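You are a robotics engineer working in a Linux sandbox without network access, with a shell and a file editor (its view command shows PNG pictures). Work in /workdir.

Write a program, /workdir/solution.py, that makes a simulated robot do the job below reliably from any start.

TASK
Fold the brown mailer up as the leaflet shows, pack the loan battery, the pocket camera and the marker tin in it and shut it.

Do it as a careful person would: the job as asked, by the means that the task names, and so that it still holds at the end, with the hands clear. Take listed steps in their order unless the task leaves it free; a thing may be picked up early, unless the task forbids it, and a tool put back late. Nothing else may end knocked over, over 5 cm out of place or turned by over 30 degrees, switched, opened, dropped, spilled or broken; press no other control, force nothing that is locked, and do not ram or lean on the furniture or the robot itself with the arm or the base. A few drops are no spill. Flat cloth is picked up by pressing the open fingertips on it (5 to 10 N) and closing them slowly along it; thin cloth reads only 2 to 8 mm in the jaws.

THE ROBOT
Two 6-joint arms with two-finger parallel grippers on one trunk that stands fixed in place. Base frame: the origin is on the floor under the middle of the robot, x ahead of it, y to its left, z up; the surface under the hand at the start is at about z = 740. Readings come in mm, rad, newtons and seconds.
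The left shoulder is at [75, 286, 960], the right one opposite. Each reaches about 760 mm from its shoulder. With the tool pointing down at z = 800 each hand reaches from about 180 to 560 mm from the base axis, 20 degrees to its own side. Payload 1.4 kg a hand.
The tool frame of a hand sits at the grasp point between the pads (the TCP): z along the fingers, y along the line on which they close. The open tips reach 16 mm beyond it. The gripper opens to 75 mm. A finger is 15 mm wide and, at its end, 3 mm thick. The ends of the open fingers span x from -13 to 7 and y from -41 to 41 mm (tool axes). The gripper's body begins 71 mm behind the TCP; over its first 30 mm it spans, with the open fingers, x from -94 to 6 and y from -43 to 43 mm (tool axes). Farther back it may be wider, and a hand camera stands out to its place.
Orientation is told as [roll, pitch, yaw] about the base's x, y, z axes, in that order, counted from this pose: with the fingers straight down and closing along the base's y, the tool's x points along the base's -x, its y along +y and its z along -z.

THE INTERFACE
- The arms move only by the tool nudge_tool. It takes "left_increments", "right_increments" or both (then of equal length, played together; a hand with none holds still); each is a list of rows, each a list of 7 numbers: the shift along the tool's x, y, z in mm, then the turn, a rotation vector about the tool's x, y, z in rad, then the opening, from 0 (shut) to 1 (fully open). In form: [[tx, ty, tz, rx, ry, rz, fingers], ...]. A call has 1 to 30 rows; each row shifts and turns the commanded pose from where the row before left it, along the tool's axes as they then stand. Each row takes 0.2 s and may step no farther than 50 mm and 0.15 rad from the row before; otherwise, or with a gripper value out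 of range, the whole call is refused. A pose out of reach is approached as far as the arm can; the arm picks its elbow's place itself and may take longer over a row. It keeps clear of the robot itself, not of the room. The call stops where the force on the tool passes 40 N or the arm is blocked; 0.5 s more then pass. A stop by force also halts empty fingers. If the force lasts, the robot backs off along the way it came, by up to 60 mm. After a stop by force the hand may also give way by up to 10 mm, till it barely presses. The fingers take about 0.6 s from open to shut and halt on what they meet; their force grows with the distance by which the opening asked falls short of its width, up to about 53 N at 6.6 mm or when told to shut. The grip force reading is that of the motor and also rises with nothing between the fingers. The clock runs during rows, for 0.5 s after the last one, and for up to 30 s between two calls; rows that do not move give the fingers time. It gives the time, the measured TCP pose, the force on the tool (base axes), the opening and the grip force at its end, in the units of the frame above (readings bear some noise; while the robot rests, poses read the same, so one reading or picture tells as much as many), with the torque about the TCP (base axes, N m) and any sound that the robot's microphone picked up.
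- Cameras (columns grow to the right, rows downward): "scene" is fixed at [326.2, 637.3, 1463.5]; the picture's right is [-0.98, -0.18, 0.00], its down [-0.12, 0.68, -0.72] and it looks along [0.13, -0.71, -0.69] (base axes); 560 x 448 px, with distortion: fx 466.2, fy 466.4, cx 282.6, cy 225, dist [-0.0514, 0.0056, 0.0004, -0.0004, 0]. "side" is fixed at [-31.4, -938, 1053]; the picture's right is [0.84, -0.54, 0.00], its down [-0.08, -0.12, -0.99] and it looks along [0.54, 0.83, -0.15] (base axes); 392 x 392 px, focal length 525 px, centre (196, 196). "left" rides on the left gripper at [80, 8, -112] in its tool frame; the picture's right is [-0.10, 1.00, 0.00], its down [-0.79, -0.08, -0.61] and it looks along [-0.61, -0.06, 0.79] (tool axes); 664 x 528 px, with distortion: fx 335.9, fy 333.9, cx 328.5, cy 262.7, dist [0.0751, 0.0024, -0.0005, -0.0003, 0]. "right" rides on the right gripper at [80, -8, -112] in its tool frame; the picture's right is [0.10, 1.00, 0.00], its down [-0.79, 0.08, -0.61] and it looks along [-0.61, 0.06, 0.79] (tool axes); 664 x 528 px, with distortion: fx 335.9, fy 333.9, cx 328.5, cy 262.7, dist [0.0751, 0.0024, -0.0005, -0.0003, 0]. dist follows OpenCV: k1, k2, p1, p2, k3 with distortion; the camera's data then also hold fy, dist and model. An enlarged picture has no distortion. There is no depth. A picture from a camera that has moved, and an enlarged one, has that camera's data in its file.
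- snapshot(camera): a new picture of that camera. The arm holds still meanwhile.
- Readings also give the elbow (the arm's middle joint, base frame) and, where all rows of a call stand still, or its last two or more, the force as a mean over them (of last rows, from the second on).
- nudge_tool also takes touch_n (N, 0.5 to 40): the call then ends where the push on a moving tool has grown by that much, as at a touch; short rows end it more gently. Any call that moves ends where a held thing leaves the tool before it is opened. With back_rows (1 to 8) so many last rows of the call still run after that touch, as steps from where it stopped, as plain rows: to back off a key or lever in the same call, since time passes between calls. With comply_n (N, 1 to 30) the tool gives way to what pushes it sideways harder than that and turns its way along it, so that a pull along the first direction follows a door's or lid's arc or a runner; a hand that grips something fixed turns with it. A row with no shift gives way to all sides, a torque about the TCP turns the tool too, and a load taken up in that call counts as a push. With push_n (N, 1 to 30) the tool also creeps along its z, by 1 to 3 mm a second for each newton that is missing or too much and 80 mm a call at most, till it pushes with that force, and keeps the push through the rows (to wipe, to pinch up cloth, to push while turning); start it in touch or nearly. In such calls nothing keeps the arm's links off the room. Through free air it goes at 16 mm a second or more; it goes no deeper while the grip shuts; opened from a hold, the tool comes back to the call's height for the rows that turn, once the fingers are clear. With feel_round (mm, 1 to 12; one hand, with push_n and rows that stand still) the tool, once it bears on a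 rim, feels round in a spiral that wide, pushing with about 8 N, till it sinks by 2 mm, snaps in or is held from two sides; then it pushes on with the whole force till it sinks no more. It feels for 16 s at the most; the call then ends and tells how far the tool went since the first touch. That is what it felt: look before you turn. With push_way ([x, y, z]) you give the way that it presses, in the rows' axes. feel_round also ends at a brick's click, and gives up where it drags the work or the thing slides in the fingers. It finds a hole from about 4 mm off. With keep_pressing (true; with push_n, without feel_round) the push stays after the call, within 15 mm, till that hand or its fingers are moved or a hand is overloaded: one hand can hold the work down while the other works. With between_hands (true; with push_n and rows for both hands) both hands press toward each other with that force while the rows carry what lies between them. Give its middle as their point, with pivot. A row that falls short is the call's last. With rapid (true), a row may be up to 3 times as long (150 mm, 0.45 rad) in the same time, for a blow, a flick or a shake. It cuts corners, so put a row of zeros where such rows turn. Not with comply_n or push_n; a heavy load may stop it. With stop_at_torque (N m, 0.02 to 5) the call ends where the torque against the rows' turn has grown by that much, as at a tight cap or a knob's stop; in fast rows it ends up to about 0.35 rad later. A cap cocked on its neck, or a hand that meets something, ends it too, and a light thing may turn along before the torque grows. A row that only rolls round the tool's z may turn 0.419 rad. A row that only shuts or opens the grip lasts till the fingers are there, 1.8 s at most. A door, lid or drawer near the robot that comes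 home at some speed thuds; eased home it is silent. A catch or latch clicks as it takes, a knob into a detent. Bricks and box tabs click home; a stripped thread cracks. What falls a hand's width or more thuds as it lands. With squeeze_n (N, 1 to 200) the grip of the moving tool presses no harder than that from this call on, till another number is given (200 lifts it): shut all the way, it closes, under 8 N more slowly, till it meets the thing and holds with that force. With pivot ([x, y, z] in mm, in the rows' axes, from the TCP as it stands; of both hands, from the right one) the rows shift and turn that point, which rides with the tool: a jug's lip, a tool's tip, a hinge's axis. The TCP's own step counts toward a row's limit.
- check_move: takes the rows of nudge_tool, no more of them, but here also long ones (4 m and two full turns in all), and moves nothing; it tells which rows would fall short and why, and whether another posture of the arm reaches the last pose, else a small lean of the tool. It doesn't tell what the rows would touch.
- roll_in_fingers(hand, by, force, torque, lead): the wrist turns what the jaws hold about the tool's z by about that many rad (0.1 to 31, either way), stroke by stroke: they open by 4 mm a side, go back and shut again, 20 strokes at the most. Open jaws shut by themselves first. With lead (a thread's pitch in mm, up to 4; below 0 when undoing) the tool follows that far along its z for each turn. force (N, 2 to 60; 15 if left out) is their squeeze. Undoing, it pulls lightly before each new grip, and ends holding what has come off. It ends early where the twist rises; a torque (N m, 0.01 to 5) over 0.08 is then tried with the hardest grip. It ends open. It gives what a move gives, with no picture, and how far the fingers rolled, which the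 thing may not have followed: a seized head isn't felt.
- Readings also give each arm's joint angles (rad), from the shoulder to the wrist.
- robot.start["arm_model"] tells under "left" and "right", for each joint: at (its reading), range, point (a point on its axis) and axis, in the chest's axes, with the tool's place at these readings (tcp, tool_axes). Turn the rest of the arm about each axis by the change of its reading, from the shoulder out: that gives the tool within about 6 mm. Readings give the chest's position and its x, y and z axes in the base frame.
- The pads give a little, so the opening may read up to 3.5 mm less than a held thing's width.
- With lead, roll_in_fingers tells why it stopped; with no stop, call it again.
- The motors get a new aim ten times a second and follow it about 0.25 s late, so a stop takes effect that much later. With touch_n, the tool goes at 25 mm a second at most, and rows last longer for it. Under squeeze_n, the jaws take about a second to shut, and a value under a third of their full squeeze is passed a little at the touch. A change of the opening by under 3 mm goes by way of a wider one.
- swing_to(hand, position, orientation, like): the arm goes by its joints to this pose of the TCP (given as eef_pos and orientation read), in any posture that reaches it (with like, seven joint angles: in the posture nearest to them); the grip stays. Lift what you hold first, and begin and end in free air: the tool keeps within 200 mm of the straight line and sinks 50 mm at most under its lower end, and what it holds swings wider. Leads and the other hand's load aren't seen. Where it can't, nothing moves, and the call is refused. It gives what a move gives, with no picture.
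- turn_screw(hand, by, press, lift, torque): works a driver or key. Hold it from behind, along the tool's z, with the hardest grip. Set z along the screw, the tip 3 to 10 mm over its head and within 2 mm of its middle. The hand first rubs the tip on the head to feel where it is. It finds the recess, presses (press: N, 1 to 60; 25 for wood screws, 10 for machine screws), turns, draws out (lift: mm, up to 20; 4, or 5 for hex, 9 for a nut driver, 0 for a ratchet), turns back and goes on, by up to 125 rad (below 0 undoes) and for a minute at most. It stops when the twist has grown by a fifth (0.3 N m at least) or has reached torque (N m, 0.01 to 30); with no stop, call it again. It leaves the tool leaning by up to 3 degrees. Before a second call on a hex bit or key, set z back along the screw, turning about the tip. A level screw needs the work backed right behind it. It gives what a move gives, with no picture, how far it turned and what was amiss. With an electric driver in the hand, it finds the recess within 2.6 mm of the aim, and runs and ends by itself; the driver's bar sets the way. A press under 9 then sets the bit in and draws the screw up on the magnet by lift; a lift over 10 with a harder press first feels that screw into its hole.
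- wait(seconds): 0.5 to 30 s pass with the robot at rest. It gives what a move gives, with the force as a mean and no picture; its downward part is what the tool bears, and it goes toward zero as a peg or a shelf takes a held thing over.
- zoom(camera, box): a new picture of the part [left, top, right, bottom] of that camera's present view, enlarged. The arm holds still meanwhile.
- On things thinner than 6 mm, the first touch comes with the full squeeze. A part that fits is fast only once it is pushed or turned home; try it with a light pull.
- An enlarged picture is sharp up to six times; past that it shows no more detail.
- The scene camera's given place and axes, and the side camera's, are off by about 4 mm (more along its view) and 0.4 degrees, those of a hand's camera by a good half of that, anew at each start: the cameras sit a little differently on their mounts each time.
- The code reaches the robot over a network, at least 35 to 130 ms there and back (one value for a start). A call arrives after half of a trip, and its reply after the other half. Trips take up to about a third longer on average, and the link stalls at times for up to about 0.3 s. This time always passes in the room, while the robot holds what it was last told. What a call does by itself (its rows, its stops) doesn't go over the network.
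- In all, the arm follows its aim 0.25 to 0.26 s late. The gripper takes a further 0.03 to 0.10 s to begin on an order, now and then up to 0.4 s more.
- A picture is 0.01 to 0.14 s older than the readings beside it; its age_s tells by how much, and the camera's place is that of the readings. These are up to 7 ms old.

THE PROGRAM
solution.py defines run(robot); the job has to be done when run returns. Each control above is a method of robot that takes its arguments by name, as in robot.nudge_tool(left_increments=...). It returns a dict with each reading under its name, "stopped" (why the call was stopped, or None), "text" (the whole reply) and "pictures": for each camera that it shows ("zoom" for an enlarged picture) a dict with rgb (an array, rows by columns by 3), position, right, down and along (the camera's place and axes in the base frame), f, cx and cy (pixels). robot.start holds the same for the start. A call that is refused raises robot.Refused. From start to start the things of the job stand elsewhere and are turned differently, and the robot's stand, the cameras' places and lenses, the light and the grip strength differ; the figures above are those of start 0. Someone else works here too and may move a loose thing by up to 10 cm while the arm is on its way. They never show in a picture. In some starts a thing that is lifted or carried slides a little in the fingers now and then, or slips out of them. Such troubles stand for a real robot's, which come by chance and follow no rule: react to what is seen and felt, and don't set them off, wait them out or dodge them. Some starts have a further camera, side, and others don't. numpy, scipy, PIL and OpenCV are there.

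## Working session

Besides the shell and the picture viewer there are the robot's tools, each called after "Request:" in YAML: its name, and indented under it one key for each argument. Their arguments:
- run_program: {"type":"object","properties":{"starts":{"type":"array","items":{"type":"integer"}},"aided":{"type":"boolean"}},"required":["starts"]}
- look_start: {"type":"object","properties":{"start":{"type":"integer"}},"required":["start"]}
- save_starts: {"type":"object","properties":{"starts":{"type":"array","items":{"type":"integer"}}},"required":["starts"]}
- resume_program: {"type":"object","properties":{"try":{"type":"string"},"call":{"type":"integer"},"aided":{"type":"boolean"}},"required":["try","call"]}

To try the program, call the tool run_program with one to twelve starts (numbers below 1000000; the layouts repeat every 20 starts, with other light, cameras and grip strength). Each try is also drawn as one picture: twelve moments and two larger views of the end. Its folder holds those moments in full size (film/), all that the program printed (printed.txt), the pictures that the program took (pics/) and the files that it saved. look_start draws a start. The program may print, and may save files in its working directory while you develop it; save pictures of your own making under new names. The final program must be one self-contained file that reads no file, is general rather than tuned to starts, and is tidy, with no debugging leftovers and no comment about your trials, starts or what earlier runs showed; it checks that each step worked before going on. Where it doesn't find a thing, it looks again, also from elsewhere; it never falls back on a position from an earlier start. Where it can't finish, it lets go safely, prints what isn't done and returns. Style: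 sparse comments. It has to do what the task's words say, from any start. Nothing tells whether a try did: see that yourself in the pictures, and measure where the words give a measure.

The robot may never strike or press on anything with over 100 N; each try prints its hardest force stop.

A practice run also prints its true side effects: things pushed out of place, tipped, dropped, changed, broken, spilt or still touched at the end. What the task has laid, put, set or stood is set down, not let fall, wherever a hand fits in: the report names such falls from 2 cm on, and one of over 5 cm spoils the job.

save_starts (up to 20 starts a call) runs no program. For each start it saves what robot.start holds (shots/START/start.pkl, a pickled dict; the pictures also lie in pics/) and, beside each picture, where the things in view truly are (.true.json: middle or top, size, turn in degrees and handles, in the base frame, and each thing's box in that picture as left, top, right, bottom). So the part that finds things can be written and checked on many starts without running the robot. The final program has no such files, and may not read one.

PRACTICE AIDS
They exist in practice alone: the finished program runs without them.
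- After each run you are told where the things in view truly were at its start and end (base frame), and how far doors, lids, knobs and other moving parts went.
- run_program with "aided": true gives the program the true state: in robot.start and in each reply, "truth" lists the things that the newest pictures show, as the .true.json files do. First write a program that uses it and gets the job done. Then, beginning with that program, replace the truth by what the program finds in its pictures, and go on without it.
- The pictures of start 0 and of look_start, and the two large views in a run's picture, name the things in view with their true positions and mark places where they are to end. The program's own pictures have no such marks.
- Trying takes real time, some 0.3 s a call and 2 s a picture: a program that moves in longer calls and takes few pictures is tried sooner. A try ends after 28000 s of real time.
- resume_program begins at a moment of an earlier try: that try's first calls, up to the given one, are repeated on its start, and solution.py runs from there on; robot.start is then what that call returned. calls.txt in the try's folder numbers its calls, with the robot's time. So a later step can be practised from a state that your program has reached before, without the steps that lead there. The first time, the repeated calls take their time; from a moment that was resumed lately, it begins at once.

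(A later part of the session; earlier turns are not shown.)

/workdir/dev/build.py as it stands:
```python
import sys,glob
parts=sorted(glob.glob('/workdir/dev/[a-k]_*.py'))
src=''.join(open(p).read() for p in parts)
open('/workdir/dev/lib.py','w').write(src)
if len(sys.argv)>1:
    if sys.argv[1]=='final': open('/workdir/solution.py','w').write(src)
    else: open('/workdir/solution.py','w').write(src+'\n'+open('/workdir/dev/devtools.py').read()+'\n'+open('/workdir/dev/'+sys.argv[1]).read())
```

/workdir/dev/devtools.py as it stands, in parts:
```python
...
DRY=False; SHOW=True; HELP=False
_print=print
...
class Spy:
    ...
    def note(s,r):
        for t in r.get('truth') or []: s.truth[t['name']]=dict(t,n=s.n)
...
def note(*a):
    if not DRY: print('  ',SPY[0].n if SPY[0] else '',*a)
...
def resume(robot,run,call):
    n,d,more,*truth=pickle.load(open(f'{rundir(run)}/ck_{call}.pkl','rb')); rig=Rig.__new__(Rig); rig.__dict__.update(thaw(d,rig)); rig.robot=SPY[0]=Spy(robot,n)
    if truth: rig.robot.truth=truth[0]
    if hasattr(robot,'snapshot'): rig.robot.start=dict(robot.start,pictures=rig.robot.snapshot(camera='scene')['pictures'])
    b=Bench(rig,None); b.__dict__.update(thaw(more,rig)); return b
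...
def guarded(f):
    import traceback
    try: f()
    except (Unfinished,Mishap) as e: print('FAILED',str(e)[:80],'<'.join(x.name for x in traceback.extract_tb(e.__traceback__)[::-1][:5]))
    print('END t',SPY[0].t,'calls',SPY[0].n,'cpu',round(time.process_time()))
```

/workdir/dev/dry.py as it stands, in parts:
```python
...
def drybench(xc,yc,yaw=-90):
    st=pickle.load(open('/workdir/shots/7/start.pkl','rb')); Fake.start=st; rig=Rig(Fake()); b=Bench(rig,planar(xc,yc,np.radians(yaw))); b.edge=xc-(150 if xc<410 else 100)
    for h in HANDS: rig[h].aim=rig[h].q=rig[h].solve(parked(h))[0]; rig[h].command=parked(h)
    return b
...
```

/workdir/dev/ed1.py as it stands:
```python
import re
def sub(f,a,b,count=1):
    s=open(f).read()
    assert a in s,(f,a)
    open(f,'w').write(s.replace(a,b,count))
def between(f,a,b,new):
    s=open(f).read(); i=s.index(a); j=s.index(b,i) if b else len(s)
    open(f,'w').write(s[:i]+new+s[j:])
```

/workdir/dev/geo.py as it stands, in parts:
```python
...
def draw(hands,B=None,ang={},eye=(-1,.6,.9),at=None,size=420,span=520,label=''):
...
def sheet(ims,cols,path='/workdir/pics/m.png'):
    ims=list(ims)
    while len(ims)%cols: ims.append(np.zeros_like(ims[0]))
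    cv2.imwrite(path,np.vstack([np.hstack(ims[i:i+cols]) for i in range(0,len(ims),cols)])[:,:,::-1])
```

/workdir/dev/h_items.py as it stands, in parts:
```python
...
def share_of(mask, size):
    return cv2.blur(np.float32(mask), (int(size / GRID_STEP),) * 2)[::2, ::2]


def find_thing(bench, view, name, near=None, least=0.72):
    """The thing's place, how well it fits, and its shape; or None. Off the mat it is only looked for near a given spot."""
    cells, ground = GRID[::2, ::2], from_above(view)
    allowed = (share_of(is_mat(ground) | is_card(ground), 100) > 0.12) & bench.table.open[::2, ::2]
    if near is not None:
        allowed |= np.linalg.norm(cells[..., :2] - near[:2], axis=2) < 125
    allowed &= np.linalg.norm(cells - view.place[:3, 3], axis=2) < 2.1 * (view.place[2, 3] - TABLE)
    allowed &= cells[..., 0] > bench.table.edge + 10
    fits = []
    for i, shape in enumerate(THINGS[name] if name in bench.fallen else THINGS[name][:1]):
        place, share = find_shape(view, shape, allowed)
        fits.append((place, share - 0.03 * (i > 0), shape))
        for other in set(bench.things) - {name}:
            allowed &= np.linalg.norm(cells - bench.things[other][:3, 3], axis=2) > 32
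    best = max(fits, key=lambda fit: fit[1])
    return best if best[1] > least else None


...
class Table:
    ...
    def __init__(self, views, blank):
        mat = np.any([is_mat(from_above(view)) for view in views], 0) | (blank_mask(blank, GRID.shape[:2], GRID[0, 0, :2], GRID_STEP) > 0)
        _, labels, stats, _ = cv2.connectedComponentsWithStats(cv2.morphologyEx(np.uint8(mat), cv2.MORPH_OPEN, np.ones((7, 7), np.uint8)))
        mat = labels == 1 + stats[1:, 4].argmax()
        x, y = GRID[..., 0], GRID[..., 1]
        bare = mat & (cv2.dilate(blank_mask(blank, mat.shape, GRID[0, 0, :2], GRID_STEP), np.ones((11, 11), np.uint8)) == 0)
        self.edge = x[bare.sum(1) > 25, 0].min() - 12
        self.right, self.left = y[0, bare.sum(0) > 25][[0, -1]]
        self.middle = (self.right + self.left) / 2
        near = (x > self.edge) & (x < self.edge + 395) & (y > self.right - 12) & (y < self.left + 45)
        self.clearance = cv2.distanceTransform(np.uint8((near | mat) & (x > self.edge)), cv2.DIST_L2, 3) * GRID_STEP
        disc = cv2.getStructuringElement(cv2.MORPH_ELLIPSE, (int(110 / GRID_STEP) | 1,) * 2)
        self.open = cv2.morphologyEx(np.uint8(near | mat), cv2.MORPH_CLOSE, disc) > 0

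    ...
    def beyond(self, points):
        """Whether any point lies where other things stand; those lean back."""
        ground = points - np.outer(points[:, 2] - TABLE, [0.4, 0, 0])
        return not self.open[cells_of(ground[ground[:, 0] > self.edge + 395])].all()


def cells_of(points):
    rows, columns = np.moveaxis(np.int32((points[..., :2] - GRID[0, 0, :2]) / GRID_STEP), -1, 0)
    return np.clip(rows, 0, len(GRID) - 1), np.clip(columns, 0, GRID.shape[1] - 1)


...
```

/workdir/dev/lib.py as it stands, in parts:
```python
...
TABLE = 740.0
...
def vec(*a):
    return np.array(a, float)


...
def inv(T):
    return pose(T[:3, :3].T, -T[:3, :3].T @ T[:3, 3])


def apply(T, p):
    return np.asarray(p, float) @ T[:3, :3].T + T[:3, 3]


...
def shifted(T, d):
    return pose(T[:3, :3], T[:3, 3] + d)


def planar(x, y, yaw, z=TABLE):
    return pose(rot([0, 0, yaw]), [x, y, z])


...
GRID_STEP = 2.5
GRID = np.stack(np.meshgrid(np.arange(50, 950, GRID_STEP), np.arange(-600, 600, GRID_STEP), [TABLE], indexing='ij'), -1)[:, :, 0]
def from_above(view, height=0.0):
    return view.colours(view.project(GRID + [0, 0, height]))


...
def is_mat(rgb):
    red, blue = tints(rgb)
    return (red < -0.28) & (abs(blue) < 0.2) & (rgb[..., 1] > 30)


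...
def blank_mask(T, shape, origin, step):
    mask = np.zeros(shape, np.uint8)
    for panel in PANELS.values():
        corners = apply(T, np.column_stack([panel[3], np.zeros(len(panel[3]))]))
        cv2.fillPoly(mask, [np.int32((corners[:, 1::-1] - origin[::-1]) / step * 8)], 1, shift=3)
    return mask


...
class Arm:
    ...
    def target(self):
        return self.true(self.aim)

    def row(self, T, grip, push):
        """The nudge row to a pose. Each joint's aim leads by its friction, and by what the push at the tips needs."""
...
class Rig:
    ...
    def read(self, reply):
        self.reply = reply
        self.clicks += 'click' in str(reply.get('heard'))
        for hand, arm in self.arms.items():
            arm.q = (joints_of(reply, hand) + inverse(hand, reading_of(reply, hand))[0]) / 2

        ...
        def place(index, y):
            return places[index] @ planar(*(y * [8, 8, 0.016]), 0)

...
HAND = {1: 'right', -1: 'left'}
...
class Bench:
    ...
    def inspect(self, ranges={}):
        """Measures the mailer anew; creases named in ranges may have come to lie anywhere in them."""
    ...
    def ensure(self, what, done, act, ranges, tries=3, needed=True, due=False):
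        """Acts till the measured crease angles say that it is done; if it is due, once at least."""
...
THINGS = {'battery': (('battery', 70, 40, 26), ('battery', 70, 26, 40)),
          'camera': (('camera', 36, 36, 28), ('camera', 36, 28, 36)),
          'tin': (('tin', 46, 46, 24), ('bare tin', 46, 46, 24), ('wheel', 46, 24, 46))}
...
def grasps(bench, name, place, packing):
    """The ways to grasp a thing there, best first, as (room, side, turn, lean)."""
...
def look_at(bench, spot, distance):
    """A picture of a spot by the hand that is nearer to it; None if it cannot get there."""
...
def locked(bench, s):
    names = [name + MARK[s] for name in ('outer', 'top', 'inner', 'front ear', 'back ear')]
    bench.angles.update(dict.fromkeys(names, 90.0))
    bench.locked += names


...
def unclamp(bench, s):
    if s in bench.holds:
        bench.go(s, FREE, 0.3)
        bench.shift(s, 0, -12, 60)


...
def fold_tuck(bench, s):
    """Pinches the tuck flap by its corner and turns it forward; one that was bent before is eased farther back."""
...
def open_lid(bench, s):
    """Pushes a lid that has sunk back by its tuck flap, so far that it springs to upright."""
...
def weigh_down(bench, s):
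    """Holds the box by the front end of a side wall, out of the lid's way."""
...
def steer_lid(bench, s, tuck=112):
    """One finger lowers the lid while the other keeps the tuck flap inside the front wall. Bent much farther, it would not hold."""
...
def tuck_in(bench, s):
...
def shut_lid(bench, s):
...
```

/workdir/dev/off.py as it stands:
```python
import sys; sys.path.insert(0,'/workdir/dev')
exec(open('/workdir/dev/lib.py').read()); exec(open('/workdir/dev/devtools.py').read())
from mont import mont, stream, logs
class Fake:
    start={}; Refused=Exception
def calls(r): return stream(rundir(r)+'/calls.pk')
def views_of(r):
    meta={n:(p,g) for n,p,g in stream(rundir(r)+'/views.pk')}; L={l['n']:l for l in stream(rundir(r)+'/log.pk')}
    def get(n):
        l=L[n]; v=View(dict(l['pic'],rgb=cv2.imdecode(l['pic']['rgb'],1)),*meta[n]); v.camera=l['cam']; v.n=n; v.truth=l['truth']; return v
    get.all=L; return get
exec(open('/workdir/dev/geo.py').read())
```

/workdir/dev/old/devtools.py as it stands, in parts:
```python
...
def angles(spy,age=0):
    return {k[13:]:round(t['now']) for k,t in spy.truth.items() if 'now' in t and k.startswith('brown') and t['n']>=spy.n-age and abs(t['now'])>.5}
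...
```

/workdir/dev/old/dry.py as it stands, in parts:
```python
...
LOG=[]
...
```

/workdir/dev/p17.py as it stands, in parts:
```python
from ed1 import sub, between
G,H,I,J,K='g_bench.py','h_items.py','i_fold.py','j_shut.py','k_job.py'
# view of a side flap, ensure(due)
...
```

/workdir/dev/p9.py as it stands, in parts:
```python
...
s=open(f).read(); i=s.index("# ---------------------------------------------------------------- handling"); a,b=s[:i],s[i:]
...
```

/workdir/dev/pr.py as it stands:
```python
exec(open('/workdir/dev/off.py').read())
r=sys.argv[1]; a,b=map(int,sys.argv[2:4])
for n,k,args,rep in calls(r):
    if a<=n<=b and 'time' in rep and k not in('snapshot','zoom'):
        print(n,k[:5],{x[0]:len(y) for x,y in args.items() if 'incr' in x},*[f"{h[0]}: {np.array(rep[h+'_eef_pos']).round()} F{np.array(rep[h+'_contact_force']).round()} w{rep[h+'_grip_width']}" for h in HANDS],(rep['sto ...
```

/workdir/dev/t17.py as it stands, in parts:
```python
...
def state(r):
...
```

View /workdir/pics/m.png

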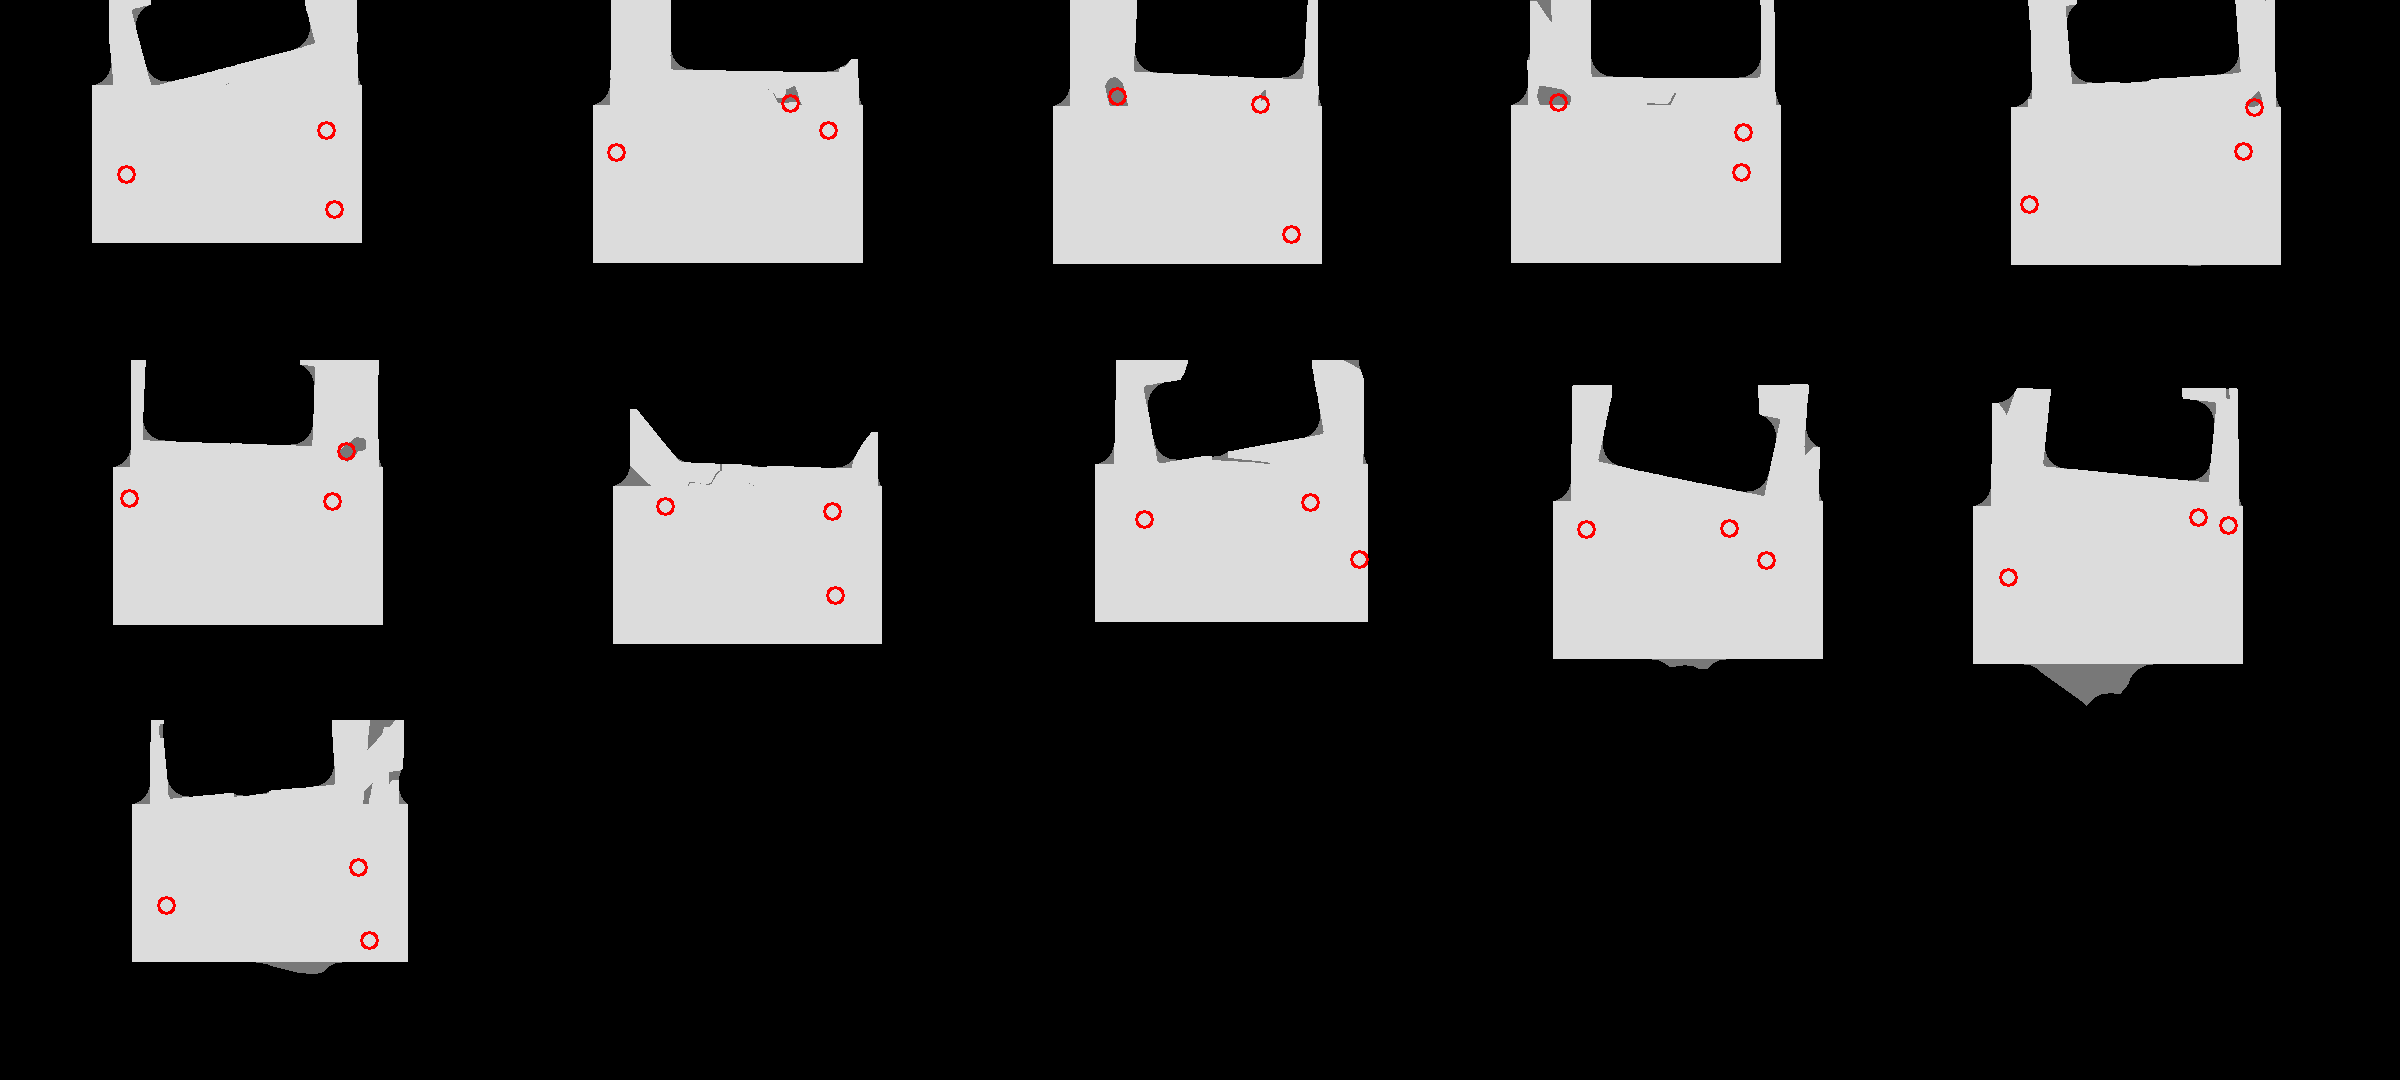

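```bash
cd /workdir/dev; cat > t32.py <<'EOF'
import sys; __name__='x'; exec(open('/workdir/dev/t17.py').read())
Rig.play=lambda s,p,**o:[s[h].row(*r) for h in p for r in p[h][-1:]]; Rig.settle=lambda s,h:None
Rig.look=lambda s,h,*a:(h,s[h].target@s[h].mount)
b=state('67s55'); b.things={}
for x in (215,235,260,290,330):
    out=''
    for y in (-330,-250,-168,-90,0,90,170,250,330):
        P=vec(x,y,TABLE+24); v=look_at(b,P,220)
        if v is None: out+='      none     '; continue
        c=apply(inv(v[1]),P); uv=np.r_[c[:2]/c[2]*335+[328,263],c[2]]; out+=' %4.0f,%4.0f,%4.0f'%tuple(uv)
    _print(x,out)
b.shapes['tin']=THINGS['tin'][0]
for x in (215,235,260,290):
    _print(x,[(len(grasps(b,'tin',planar(x,y,0),False)),len(grasps(b,'tin',planar(x,y,0),True))) for y in (-330,-250,-168,-90,0,90,170,250,330)])
EOF
python3 t32.py; python3 t31.py 60s0 60s1 60s3 60s4 60s8 60s9 60s10 60s11 60s14 60s15 60s17 60s19 61s20 61s21 61s23 61s24 61s25 61s27 61s29 61s31 61s33 61s34 61s35 | sed -E 's/ \[3[0-9]{2}\. 154\. 209\.\]//g'
```

```text
215   308, 161, 188  323, 162, 188  406, 156, 247  404, 175, 257  400, 189, 265  395, 198, 270  249, 155, 246  332, 162, 188  348, 160, 188
235   316, 158, 187  308, 161, 188  323, 162, 188  405, 171, 255  401, 186, 263  397, 195, 269  332, 162, 188  332, 162, 188  340, 158, 187
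260   316, 158, 187  316, 158, 187  316, 158, 187  316, 158, 187  396, 112, 230  388, 207, 262  340, 158, 187  340, 158, 187  340, 158, 187
290   316, 158, 187  316, 158, 187  316, 158, 187  316, 158, 187  315, 173, 192  315, 173, 192  340, 158, 187  340, 158, 187  340, 158, 187
330   316, 158, 187  316, 158, 187  316, 158, 187  315, 173, 192  315, 173, 192  314, 184, 198  340, 158, 187  340, 158, 187  340, 158, 187
215 [(0, 0), (0, 0), (0, 0), (1, 0), (0, 0), (1, 0), (0, 0), (0, 0), (0, 0)]
235 [(7, 0), (7, 0), (7, 0), (16, 1), (20, 2), (16, 1), (7, 0), (7, 0), (7, 0)]
260 [(34, 3), (34, 3), (32, 3), (57, 9), (64, 10), (57, 9), (32, 3), (34, 3), (34, 3)]
290 [(51, 5), (51, 5), (52, 5), (89, 11), (94, 10), (89, 11), (52, 5), (51, 5), (51, 5)]
60s0 edge 253 | bat [453. 262.] g13/13 | cam [ 669. -294.] g2/3 | tin [ 509. -238.] g67/67
60s1 edge 288 | bat [448. 295.] g6/6 | cam [ 467. -255.] g13/13 | tin [ 634. -215.] g16/16
60s3 edge 190 | bat [407. 199.] g7/7 | cam [ 379. -335.] g14/14 | tin [ 532. -304.] g60/60
60s4 edge 250 | bat [504. 325.] g5/5 | cam [ 471. -205.] g20/20 | tin [ 398. -228.] g63/63
60s8 edge 286 | bat [708. 207.] g1/1 | cam [ 365. -230.] g17/17 | tin [ 688. -151.] g6/6
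60s9 edge 193 | bat [444. 313.] g6/6 | cam [ 442. -213.] g13/13 | tin [ 658. -183.] g13/13
draw nearer battery -1 [-1. -0. -0.] 130
60s10 edge 290 | bat [693. 303.] g0/0 drawn [568. 302.] g9 | cam [ 518. -153.] g18/18 | tin [ 618. -160.] g18/18
60s11 edge 296 | bat [552. 138.] g7/7 | cam [ 452. -399.] g13/13 | tin [ 593. -276.] g29/29
60s14 edge 248 | bat [466. 350.] g6/6 | cam [ 565. -247.] g13/13 | tin [ 519. -162.] g60/60
60s15 edge 188 | bat [405. 378.] g7/7 | cam [ 536. -170.] g14/14 | tin [557. -96.] g38/38
draw nearer camera 1 [-0.8 -0.5 -0. ] 75
60s17 edge 286 | bat [604. 276.] g3/3 | cam [ 720. -264.] g0/0 drawn [ 662. -302.] g4 | tin [ 595. -231.] g30/30
60s19 edge 340 | bat [486. 183.] g8/8 | cam [ 580. -295.] g8/8 | tin [ 399. -323.] g76/76
61s20 edge 266 | bat [453. 262.] g13/13 | cam [ 669. -294.] g0/3 CLOSED NOWAY | tin [ 509. -238.] g67/67 CLOSED
61s21 edge 290 | bat [448. 295.] g6/6 | cam [ 467. -255.] g13/13 | tin [ 634. -215.] g16/16
61s23 edge 203 | bat [407. 199.] g7/7 | cam [ 379. -335.] g14/14 | tin [ 532. -304.] g60/60
61s24 edge 248 | bat [504. 325.] g5/5 | cam [ 471. -205.] g20/20 | tin [ 398. -228.] g63/63
61s25 edge 238 | bat [399. 390.] g7/7 | cam [551. -97.] g11/11 | tin [ 467. -110.] g83/83
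61s27 edge 248 | bat [515. 233.] g12/12 | cam [ 546. -236.] g12/12 | tin [ 474. -214.] g47/47
61s29 edge 188 | bat [444. 313.] g6/6 | cam [ 442. -213.] g13/13 | tin [ 658. -183.] g12/13
61s31 edge 298 | bat [552. 138.] g7/7 | cam [ 452. -399.] g13/13 | tin [ 593. -276.] g29/29
61s33 edge 198 | bat [526. 234.] g5/5 | cam [ 449. -217.] g15/15 | tin [ 528. -125.] g65/65
61s34 edge 246 | bat [466. 350.] g6/6 | cam [ 565. -247.] g13/13 | tin [ 519. -162.] g60/60
61s35 edge 188 | bat [405. 378.] g7/7 | cam [ 536. -171.] g14/14 | tin [557. -96.] g38/38
```

```bash
cd /workdir/dev; grep -m1 -B14 " table " ../runs/061_start20/notes.txt | cut -c1-150; python3 t31.py 61s20 60s0 >/dev/null; grep -n "def is_mat" -B12 -A8 c_vision.py
```

```text
   34 misfit 11 [0.4 0.5 0.5 0.6 0.7 0.7 0.7 0.7 0.7 0.8 0.8]
   35 scene [ 0.   0.   0.4 -0.5  0.1  0. ]
   35 off [11.4 -2.1  0.   0.   0.  -1.8]
   38 FOUND battery left [3.  0.6] -1 0.96  
   38 MISSED camera left [ 64.2 405.9]
   44 MISSED camera right [213.1 330.5]
   47 MISSED camera right [237.3 191.9]
   44 FOUND tin right [ 0.9 -4.3] 0 1.0  
   47 FOUND tin right [ 0.1 -1.1] 0 1.0  
   49 FOUND camera scene [1.2 6.2] 0 0.83  ITEMBAD
   51 FOUND camera right [-1. -0.] 2 0.88  
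   51 table 253.0 -325.0 312.5 -1 [403.   -1.6]
72-    return np.log(rgb[..., 0] / rgb[..., 1]), np.log(rgb[..., 2] / rgb[..., 1])
73-
74-
75-def colour_gains(view):
76-    """Gains that bring the mat to its known colour."""
77-    rgb = from_above(view)[(abs(GRID[..., 0] - 500) < 250) & (abs(GRID[..., 1]) < 330)]
78-    rgb = rgb[rgb[:, 1] > 55]
79-    red = tints(rgb)[0]
80-    mat = np.median(rgb[red < np.percentile(red, 6) + 0.12], 0)
81-    return MAT_COLOUR / mat
82-
83-
84:def is_mat(rgb):
85-    red, blue = tints(rgb)
86-    return (red < -0.28) & (abs(blue) < 0.2) & (rgb[..., 1] > 30)
87-
88-
89-def is_card(rgb):
90-    red, blue = tints(rgb)
91-    return (red > 0.03) & (red < 0.5) & (blue < -0.15) & (blue > -0.55) & (rgb[..., 1] > 35)
92-
```

View /workdir/pics/m.png

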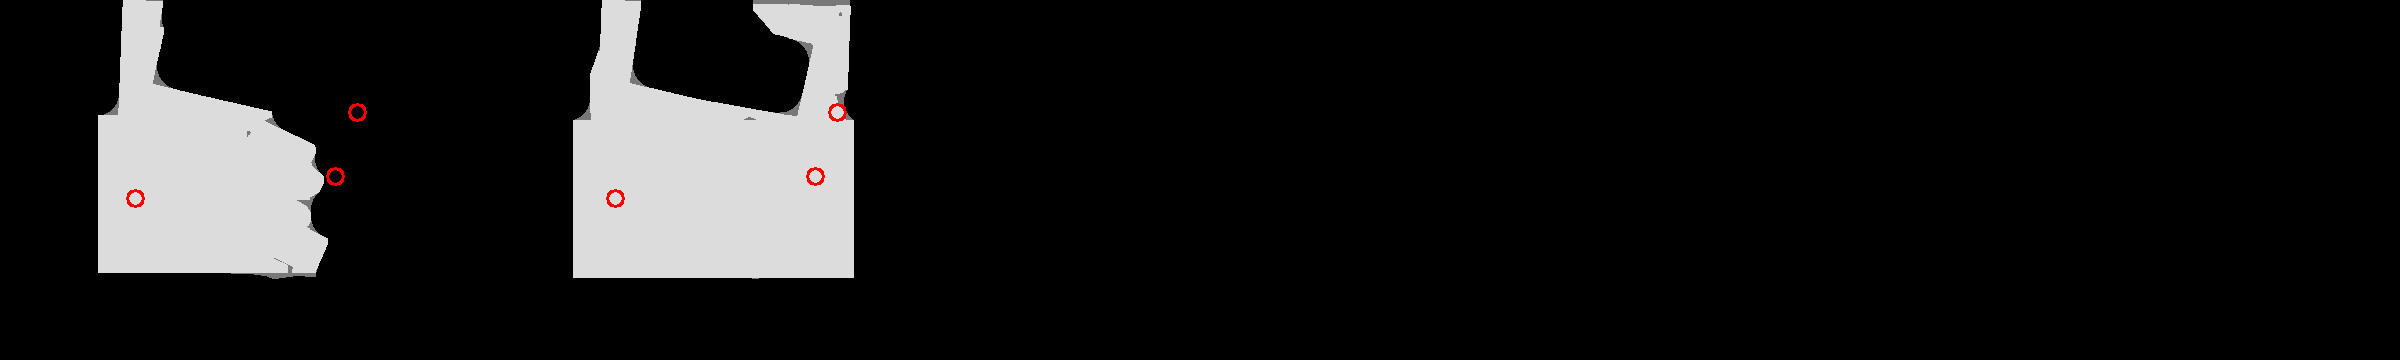

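```bash
cd /workdir/dev; python3 - <<'EOF'
import sys; __name__='x'; exec(open('/workdir/dev/off.py').read()); DRY=True
g=views_of('61s20'); ns=[n for n in g.all if 35<n<52]; _print([(n,g.all[n]['cam']) for n in ns])
vs=[g(n) for n in ns]
ims=[np.uint8(np.clip(from_above(v),0,255))[::-1,::-1] for v in vs[:5]]+[np.uint8(np.dstack([is_mat(from_above(v))*255]*3))[::-1,::-1] for v in vs[:5]]
sheet([cv2.resize(np.ascontiguousarray(i),None,fx=.7,fy=.7) for i in ims],5)
EOF
```

```text
[(36, 'scene'), (38, 'left'), (41, 'left'), (44, 'right'), (47, 'right'), (49, 'scene'), (51, 'right')]
```

View /workdir/pics/m.png

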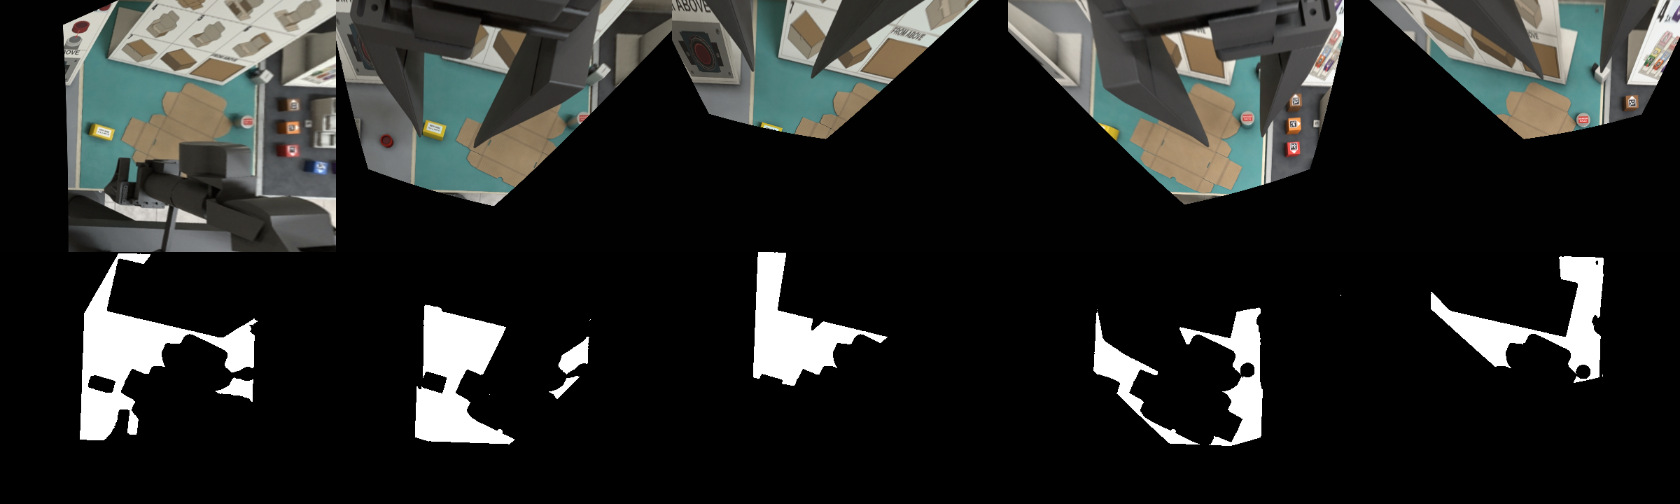

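```bash
cd /workdir/dev; cat > p18.py <<'EOF'
from ed1 import sub, between
H='h_items.py'
sub(H,"""        mat = np.any([is_mat(from_above(view)) for view in views], 0) | (blank_mask(blank, GRID.shape[:2], GRID[0, 0, :2], GRID_STEP) > 0)
""","""        covered = cv2.dilate(blank_mask(blank, GRID.shape[:2], GRID[0, 0, :2], GRID_STEP), np.ones((11, 11), np.uint8)) > 0
        mat = np.any([is_mat(from_above(view)) for view in views], 0) | covered
""")
sub(H,"mat & (cv2.dilate(blank_mask(blank, mat.shape, GRID[0, 0, :2], GRID_STEP), np.ones((11, 11), np.uint8)) == 0)","mat & ~covered")
sub(H,"& bench.table.open[::2, ::2]","& (share_of(bench.table.open, 50) > 0.05)")
sub(H,'''        """Whether any point lies where other things stand; those lean back."""
        ground = points - np.outer(points[:, 2] - TABLE, [0.4, 0, 0])
        return not self.open[cells_of(ground[ground[:, 0] > self.edge + 395])].all()
''','''        """Whether any point lies where the leaflet stands; it leans back."""
        ground = points - np.outer(points[:, 2] - TABLE, [0.4, 0, 0])
        far = (ground[:, 0] > self.edge + 395) & (ground[:, 1] > self.right + 30) & (ground[:, 1] < self.left - 30)
        return not self.open[cells_of(ground[far])].all()
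''')
EOF
python3 p18.py; python3 build.py; python3 t31.py 61s20 60s0 61s29 67s30 67s37| sed -E 's/ \[3[0-9]{2}\. 154\. 209\.\]//g'
cat > t33.py <<'EOF'
import sys; __name__='x'; exec(open('/workdir/dev/dry.py').read())
for xc,sd in ((372,1),(372,-1),(420,1)):
    _print('---',xc,sd); b=drybench(xc,0); LIM=5
    for s in HAND: locked(b,s)
    b.angles.update({'front':88,'back':86,'wing+':94,'wing-':94,'lid':46,'tuck':46}); b.inspect()
    open_lid(b,sd); b.inspect(); fold_tuck(b,sd); unclamp(b,-sd); b.inspect()
    if xc==372 and sd==1: keep=len(LOG)
sheet([draw(*LOG[i],label=str(i),size=360,span=560) for i in (6,7,8,9)],4)
EOF
python3 t33.py
```

```text
61s20 edge 248 | bat [453. 262.] g13/13 | cam [ 669. -294.] g3/3 | tin [ 509. -238.] g67/67
60s0 edge 250 | bat [453. 262.] g13/13 | cam [ 669. -294.] g3/3 | tin [ 509. -238.] g67/67
61s29 edge 188 | bat [444. 313.] g6/6 | cam [ 442. -213.] g13/13 | tin [ 658. -183.] g13/13
draw nearer battery -1 [-1. -0. -0.] 130
67s30 edge 290 | bat [693. 303.] g0/0 drawn [568. 302.] g9 | cam [ 518. -153.] g18/18 | tin [ 618. -160.] g18/18
draw nearer camera 1 [-0.8 -0.5 -0. ] 75
67s37 edge 286 | bat [604. 276.] g3/3 | cam [ 720. -265.] g0/0 drawn [ 662. -303.] g4 | tin [ 595. -231.] g30/30
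--- 372 1
11 bring<clamp<fold_tuck 18 l:shelf=5(cam@16)
12 bring<clamp<fold_tuck 4 l:shelf=5(cam@0) l:front=3(finger@3)
13 grasp<clamp<fold_tuck 6 l:shelf=5(cam@0) l:front=3(finger@0)
14 clamp<fold_tuck 2 l:shelf=5(cam@0) l:front=3(finger@0)
18 fold_tuck 11 r:reach=-11(@10)
19 fold_tuck 9 r:reach=-11(@0)
21 unclamp 3 l:shelf=5(cam@0) l:front=3(finger@0)
22 shift<unclamp 4 l:shelf=0(cam@2) l:front=3(finger@0)
24 bring<watch<inspect 13 l:shelf=0(cam@0)
--- 372 -1
36 bring<clamp<fold_tuck 18 r:shelf=5(cam@16)
37 bring<clamp<fold_tuck 4 r:shelf=5(cam@0) r:front=3(finger@3)
38 grasp<clamp<fold_tuck 6 r:shelf=5(cam@0) r:front=3(finger@0)
39 clamp<fold_tuck 2 r:shelf=5(cam@0) r:front=3(finger@0)
43 fold_tuck 11 l:reach=-11(@10)
44 fold_tuck 9 l:reach=-11(@0)
46 unclamp 3 r:shelf=5(cam@0) r:front=3(finger@0)
47 shift<unclamp 4 r:shelf=0(cam@2) r:front=3(finger@0)
48 bring<watch<inspect 13 r:shelf=0(cam@0)
--- 420 1
62 bring<clamp<fold_tuck 4 l:front=3(finger@3)
63 grasp<clamp<fold_tuck 6 l:front=3(finger@0)
64 clamp<fold_tuck 2 l:front=3(finger@0)
71 unclamp 3 l:front=3(finger@0)
72 shift<unclamp 4 l:front=3(finger@0)
```

```bash
cd /workdir/dev; cat > x13.py <<'EOF'
MODE=('abort',0,0)
_show=show
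def run(robot):
    b=resume(robot,'67s32',576); s=-b.lead; state={'n':0}
    global show
    def show(b,tag,cam='scene'):
        _show(b,tag,cam)
        if tag.startswith('steered 42'): _show(b,'hand',HAND[s])
        if tag.startswith('steered 54') and MODE[0]=='abort' and not state['n']:
            state['n']=1; b.rig.reply[HAND[s]+'_grip_width']=40
    def job():
        b.place=shifted(b.place,[MODE[1],0,MODE[2]]); note('place',b.place[:3,3],b.angles['back'],b.angles['lid'],b.angles['tuck'])
        if MODE[0]=='once':
            weigh_down(b,-s); steer_lid(b,s); return
        b.ensure('tuck the flap in', lambda a: a['lid'] > 68, lambda: tuck_in(b, s), {'lid': (0, 95), 'tuck': (30, 110)}, 1, False)
        shut_lid(b,s)
    guarded(job)
EOF
python3 build.py x13.py
```

```text
(no output)
```

Request:
resume_program:
  try: "067_start32"
  call: 576
  aided: true

```text
start 32: the program ran to its end; ended at 1880 s after 390 calls; force stops 0; side effects: none; picture: runs/068_start32/film.png
truly, at the start (base frame, mm): brown mailer middle [433.0, -34.0, 741.0], turned -125.0 degrees; loan battery middle [438.0, 325.0, 753.0], turned -45.0 degrees; brown mailer inside top [436.0, -36.0, 742.0], turned -125.0 degrees; pocket camera middle [564.0, -205.0, 756.0], turned -114.0 degrees; marker tin middle [681.0, -236.0, 752.0], turned 157.0 degrees; brown mailer front wall middle [369.0, 10.0, 741.0], turned to -0.0 degrees (shut 90.0, open 0.0); brown mailer left front ear middle [436.0, 104.0, 741.0], turned to -0.0 degrees (shut 90.0, open 0.0); brown mailer left outer wall middle [502.0, 67.0, 741.0], turned to -0.0 degrees (shut 90.0, open 0.0); marker block middle [409.0, -495.0, 752.0], turned 82.0 degrees; brown mailer right front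 ear middle [305.0, -86.0, 741.0], turned to 0.0 degrees (shut 90.0, open 0.0); brown mailer left wall top middle [518.0, 90.0, 741.0], turned to -0.0 degrees (shut 90.0, open 0.0); brown mailer left inner wall middle [534.0, 113.0, 741.0], turned to -0.0 degrees (shut 90.0, open 0.0); marker block middle [409.0, -595.0, 752.0], turned 6.0 degrees; brown mailer right outer wall middle [363.0, -134.0, 741.0], turned to 0.0 degrees (shut 90.0, open 0.0); marker block middle [464.0, -395.0, 752.0], turned 96.0 degrees; brown mailer left back ear middle [560.0, 19.0, 741.0], turned to 0.0 degrees (shut 90.0, open 0.0)
truly, at the end (base frame, mm): brown mailer middle [416.0, 7.0, 741.0], turned -90.0 degrees; loan battery middle [421.0, 54.0, 755.0], turned -178.0 degrees; brown mailer inside top [420.0, 7.0, 742.0], turned -90.0 degrees; pocket camera middle [403.0, -59.0, 756.0], turned -97.0 degrees; marker tin middle [421.0, 3.0, 754.0], turned 164.0 degrees; brown mailer tuck flap middle [360.0, 7.0, 842.0], turned to 46.8 degrees (shut 90.0, open 0.0); brown mailer left lid wing middle [413.0, 93.0, 805.0], turned to 93.5 degrees (shut 90.0, open 0.0); brown mailer right lid wing middle [412.0, -81.0, 805.0], turned to 88.7 degrees (shut 90.0, open 0.0); brown mailer left wall top middle [417.0, 100.0, 793.0], turned to 92.8 degrees (shut 90.0, open 0.0); brown mailer right wall top middle [416.0, -87.0, 793.0], turned to 91.7 degrees (shut 90.0, open 0.0); brown mailer left front ear middle [389.0, 100.0, 765.0], turned to 89.5 degrees (shut 90.0, open 0.0); brown mailer lid middle [424.0, 7.0, 820.0], turned to 55.2 degrees (shut 90.0, open 0.0); brown mailer right front ear middle [388.0, -87.0, 765.0], turned to 89.5 degrees (shut 90.0, open 0.0); brown mailer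 left outer wall middle [417.0, 103.0, 767.0], turned to 89.5 degrees (shut 90.0, open 0.0); brown mailer left inner wall middle [417.0, 98.0, 767.0], turned to 86.4 degrees (shut 90.0, open 0.0); brown mailer right outer wall middle [416.0, -89.0, 767.0], turned to 89.5 degrees (shut 90.0, open 0.0)
truly, parts that move: brown mailer front wall turns from 90 (shut) to 0 (open) degrees: -0 at the start, -0 to 150.3 on the way, 91.5 at the end; brown mailer left front ear turns from 90 (shut) to 0 (open) degrees: -0 at the start, -22.3 to 146.2 on the way, 89.5 at the end; brown mailer left outer wall turns from 90 (shut) to 0 (open) degrees: -0 at the start, -0.6 to 90.5 on the way, 89.5 at the end; brown mailer right front ear turns from 90 (shut) to 0 (open) degrees: 0 at the start, -22.3 to 147.2 on the way, 89.5 at the end; brown mailer left wall top turns from 90 (shut) to 0 (open) degrees: -0 at the start, -0.2 to 100.4 on the way, 92.8 at the end; brown mailer left inner wall turns from 90 (shut) to 0 (open) degrees: -0 at the start, -0 to 107.6 on the way, 86.4 at the end; brown mailer right outer wall turns from 90 (shut) to 0 (open) degrees: 0 at the start, -0.3 to 90.5 on the way, 89.5 at the end; brown mailer left back ear turns from 90 (shut) to 0 (open) degrees: 0 at the start, -14.5 to 145.5 on the way, 89.5 at the end
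FAILED could not tuck the flap in shut_lid<job<guarded
END t 1879.5 calls 966 cpu 9
```

```bash
cd /workdir/dev; cut -c1-150 ../runs/068_start32/notes.txt | sed -E 's/ tilt 0//; s/ +/ /g' | head -120
```

```text
 577 place [406.8 6.1 740. ] 83.29139197868278 0.9027592944203262 45.51905484299564
 577 STEP tuck the flap in
 580 corner [ 92.7 -43.7 49.9]
 585 steered 42 [8.3 0. 3.4] [0. 0. 0.] 30.9: F=88 B=91 lid=52 tuck=92 w+=93 fe-=89 be-=90 o-=90 t-=90 i-=89 w-=93 | -0,1,1
 586 hand: | -0,1,1
 588 steered 48 [6.4 0. 2.9] [5.8 0. 2.4] 31.0: lid=57 | -0,1,1
 590 steered 54 [3.6 0. 2.9] [10.3 0. 4.4] 31.0: lid=62 tuck=96 | -0,1,1
While trying to tuck the flap in: the lid does not follow the fingers
 598 support 425 113
 598 SEE lid=32 tuck=53 fe+=89 o+=90 t+=92 | moved -0,1,1 | err -0.0,-0.1,-0.5 tuck:-5 0.2s t=1128 
 598 STEP open the lid again
 601 corner [ 91.5 -44.4 48.8]
 605 lid back: lid=-1 tuck=46 w+=90 | -6,18,5
 611 support 279 23
 611 SEE lid=11 | moved -7,19,5 | err 0.6,-1.9,0.6 tuck:+8 w-:+3 0.1s t=1157 TRACKBAD
 611 STEP fold the tuck flap
 611 realign -8 20 7
 626 support 485 73
 626 SEE tuck=54 | moved 1,10,1 | err -0.3,-1.5,-0.6 0.1s t=1184 
 634 pinched 1.1: F=86 lid=14 tuck=51 | 1,9,-0
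 636 tuck over: lid=-2 tuck=89 | 1,9,-0
 642 support 325 49
 642 SEE B=89 lid=9 tuck=43 | moved 1,9,-0 | err -0.8,-1.4,0.0 tuck:+12 0.1s t=1221 TRACKBAD
 648 support 460 97
 648 SEE | moved 1,1,1 | err -0.8,-0.2,-0.9 tuck:+12 w-:+3 0.2s t=1228 TRACKBAD
 648 STEP tuck the flap in
 651 corner [ 90.1 -43.4 48.5]
 652 settle right False 6.1
 653 settle right False 6.2
 654 settle right False 6.2
 656 settle right False 6.7
 657 settle right False 6.7
 658 settle right False 6.7
 664 steered 42 [5.1 0. 1.7] [0. 0. 0.] 30.6: lid=64 tuck=55 t-=95 i-=85 | 1,0,1
 665 hand: | 1,0,1
 667 steered 48 [2.3 0. 0.1] [3.5 0. 1.2] 30.5: lid=69 | 1,0,1
 669 steered 54 [0.3 0. 1.1] [5.1 0. 1.3] 30.6: lid=76 | 1,0,1
 671 steered 60 [-14. 0. -7.6] [5.4 0. 2.1] 30.6: lid=74 | 1,0,1
 673 steered 66 [-9.3 0. -7.5] [-4.4 0. -3.2] 30.5: lid=79 w-=98 | 1,0,1
 675 steered 72 [-6.5 0. -9.5] [-10.9 0. -8.5] 30.5: B=91 lid=84 tuck=51 w-=109 | 1,0,1
 677 entered, opened: lid=80 w-=100 | 1,0,1
 681 pressed: lid=87 tuck=26 w-=94 | 1,0,1
 684 released: lid=61 tuck=47 | -1,2,-0
 689 gaps [np.float64(8.5), np.float64(9.5)]
 694 support 439 53
 694 SEE lid=54 | moved -1,2,-0 | err -0.5,-1.0,-0.0 w-:+3 0.2s t=1322 
 694 STEP open the lid again
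 697 corner [ 92.2 -44.5 49.2]
 701 lid back: lid=-14 tuck=45 | -6,19,4
 707 support 296 28
 707 SEE lid=1 | moved -6,19,4 | err -0.0,-1.5,-0.0 tuck:+20 w-:+3 0.1s t=1353 TRACKBAD
 707 STEP fold the tuck flap
 707 realign -6 35 4
 722 support 440 120
 722 SEE i+=87 | moved 0,2,0 | err -0.8,-0.5,-0.2 tuck:+16 0.1s t=1380 TRACKBAD
 730 pinched 1.3: tuck=54 i-=87 | -0,-1,0
 732 tuck over: lid=-8 tuck=93 | -0,-1,0
 738 support 320 49
 738 SEE lid=4 tuck=42 | moved -0,-1,0 | err -0.8,-1.7,-0.4 tuck:+15 0.1s t=1416 TRACKBAD
 744 support 493 93
 744 SEE t-=93 | moved 1,2,0 | err -0.9,-1.0,-0.4 tuck:+15 0.1s t=1422 TRACKBAD
 744 STEP tuck the flap in
 747 corner [ 91.9 -43.4 49. ]
 752 steered 42 [-2.9 0. 3.1] [0. 0. 0.] 31.2: lid=61 tuck=53 | -0,1,0
 753 hand: | -0,1,0
 755 steered 48 [-6.5 0. -2.1] [-2. 0. 2.2] 31.2: lid=63 | -0,1,0
 757 steered 54 [-4. 0. -3.7] [-6.6 0. 0.7] 31.1: lid=69 | -0,1,0
 759 steered 54 [-1. 0. -0.4] [-9.4 0. -1.9] 31.2: lid=72 | -0,1,0
 761 steered 60 [ 0.1 0. -2.4] [-10.1 0. -2.2] 31.2: lid=77 | -0,1,0
 763 steered 66 [-1.6 0. -4.4] [-10. 0. -3.9] 31.2: lid=81 w-=99 | -0,1,0
 765 steered 72 [-3.7 -0. -9.1] [-11.1 0. -7. ] 31.1: lid=85 tuck=48 w-=110 | -0,1,0
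 767 entered, opened: lid=81 tuck=50 w-=98 | -0,1,0
 771 pressed: lid=86 tuck=27 w-=94 | -0,1,0
 774 released: lid=62 tuck=48 | -2,3,0
 779 gaps [np.float64(7.5), np.float64(10.5)]
 784 support 413 69
 784 SEE lid=54 | moved -2,3,0 | err -0.3,-0.5,-0.4 0.2s t=1507 
 784 STEP open the lid again
 787 corner [ 91.5 -43.9 49.4]
 791 lid back: lid=-16 tuck=44 | -3,18,3
 797 support 294 29
 797 SEE lid=-1 | moved -3,18,3 | err -1.0,-1.3,0.2 tuck:+23 0.2s t=1537 TRACKBAD
 797 STEP fold the tuck flap
 805 pinched 1.4: tuck=54 | 0,1,-0
 807 tuck over: lid=-3 tuck=87 | 0,1,-0
 813 support 328 38
 813 SEE lid=3 tuck=42 | moved 0,1,-0 | err -0.6,-1.7,-0.1 0.1s t=1574 
 819 support 440 82
 819 SEE | moved 1,2,0 | err -1.0,-0.7,0.1 w-:+3 0.1s t=1581 
 819 STEP tuck the flap in
 819 realign -9 20 3
 834 support 473 72
 834 SEE | moved 1,2,0 | err -1.0,-0.3,-0.3 0.1s t=1607 
 837 corner [ 90.7 -42.7 49.1]
 842 steered 42 [6.6 0. 5.3] [0. 0. 0.] 31.5: lid=65 tuck=54 | -0,0,0
 843 hand: | -0,0,0
 845 steered 48 [-9.2 0. -1.8] [4.6 0. 3.7] 31.1: | -0,0,0
 847 steered 54 [-9. 0. -4.3] [-1.8 0. 2.4] 31.1: lid=68 | -0,0,0
 849 steered 54 [-1.7 0. -0.5] [-8.1 0. -0.6] 31.1: lid=72 | -0,0,0
 851 steered 60 [-0.5 0. -2.1] [-9.3 0. -0.9] 31.1: lid=77 | -0,0,0
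 853 steered 66 [-1.1 0. -4. ] [-9.6 0. -2.4] 31.1: lid=82 w-=96 | -0,0,0
 855 steered 72 [-3.7 -0. -9. ] [-10.4 0. -5.2] 31.0: lid=85 tuck=50 w-=105 | -0,0,0
 857 entered, opened: lid=81 w-=96 | -0,0,0
 861 pressed: lid=87 tuck=27 w-=94 | -2,3,0
 864 released: F=88 lid=62 tuck=47 | -4,4,0
 869 gaps [np.float64(9.5), np.float64(14.0)]
 874 support 324 163
 874 SEE lid=54 | moved -4,4,0 | err 0.0,0.5,-0.3 w+:+4 0.2s t=1693 
 874 STEP open the lid again
 877 corner [ 92.1 -42.6 48.8]
 881 lid back: lid=-17 tuck=45 w+=92 | -3,18,3
 887 support 306 23
 887 SEE lid=-3 | moved -3,18,3 | err 0.7,-1.0,-0.1 0.1s t=1724 
 887 STEP fold the tuck flap
 887 realign -7 24 3
 902 support 482 98
 902 SEE | moved -1,2,0 | err -0.8,-0.7,-0.3 tuck:+20 0.1s t=1751 TRACKBAD
 910 pinched 1.2: lid=-0 tuck=53 | -0,-0,0
 912 tuck over: lid=-4 tuck=87 | -1,1,0
 918 support 277 55
```

```bash
cd /workdir/dev; python3 mont.py 68s32:586 68s32:665 68s32:753 68s32:585 68s32:664 68s32:701 3 1500; python3 pr.py 68s32 695 703 | cut -c1-220
```

```text
6
695 nudge {'l': 14} l: [382.  99. 834.] F[ 1.  0. -1.] w15.5 r: [ 365. -114.  938.] F[-1. -1. -0.] w75.0 
696 nudge {'l': 2} l: [381. 100. 814.] F[-2.  1.  1.] w0.0 r: [ 365. -114.  938.] F[-0. -1. -0.] w75.0 
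697 nudge {'l': 2} l: [381. 103. 806.] F[ 1. -1.  6.] w0.0 r: [ 365. -114.  938.] F[ 0.  1. -0.] w75.0 
698 nudge {'r': 19} l: [381. 103. 805.] F[-0. -0.  6.] w0.0 r: [ 377. -126.  808.] F[0. 1. 0.] w0.1 
699 nudge {'r': 6} l: [381. 103. 805.] F[ 0. -0.  6.] w0.0 r: [378. -66. 811.] F[-1. -1.  1.] w0.1 
700 nudge {'r': 20} l: [381. 103. 805.] F[-0.  1.  7.] w0.0 r: [509. -68. 888.] F[-3. -0.  0.] w0.1 
702 wait {} l: [381. 103. 805.] F[-1. -1.  7.] w0.0 r: [509. -68. 888.] F[-1. -0. -0.] w0.1 
703 nudge {'r': 10} l: [381. 103. 805.] F[-0. -0.  7.] w0.0 r: [421. -67. 875.] F[ 0. -1. -0.] w0.1 
```

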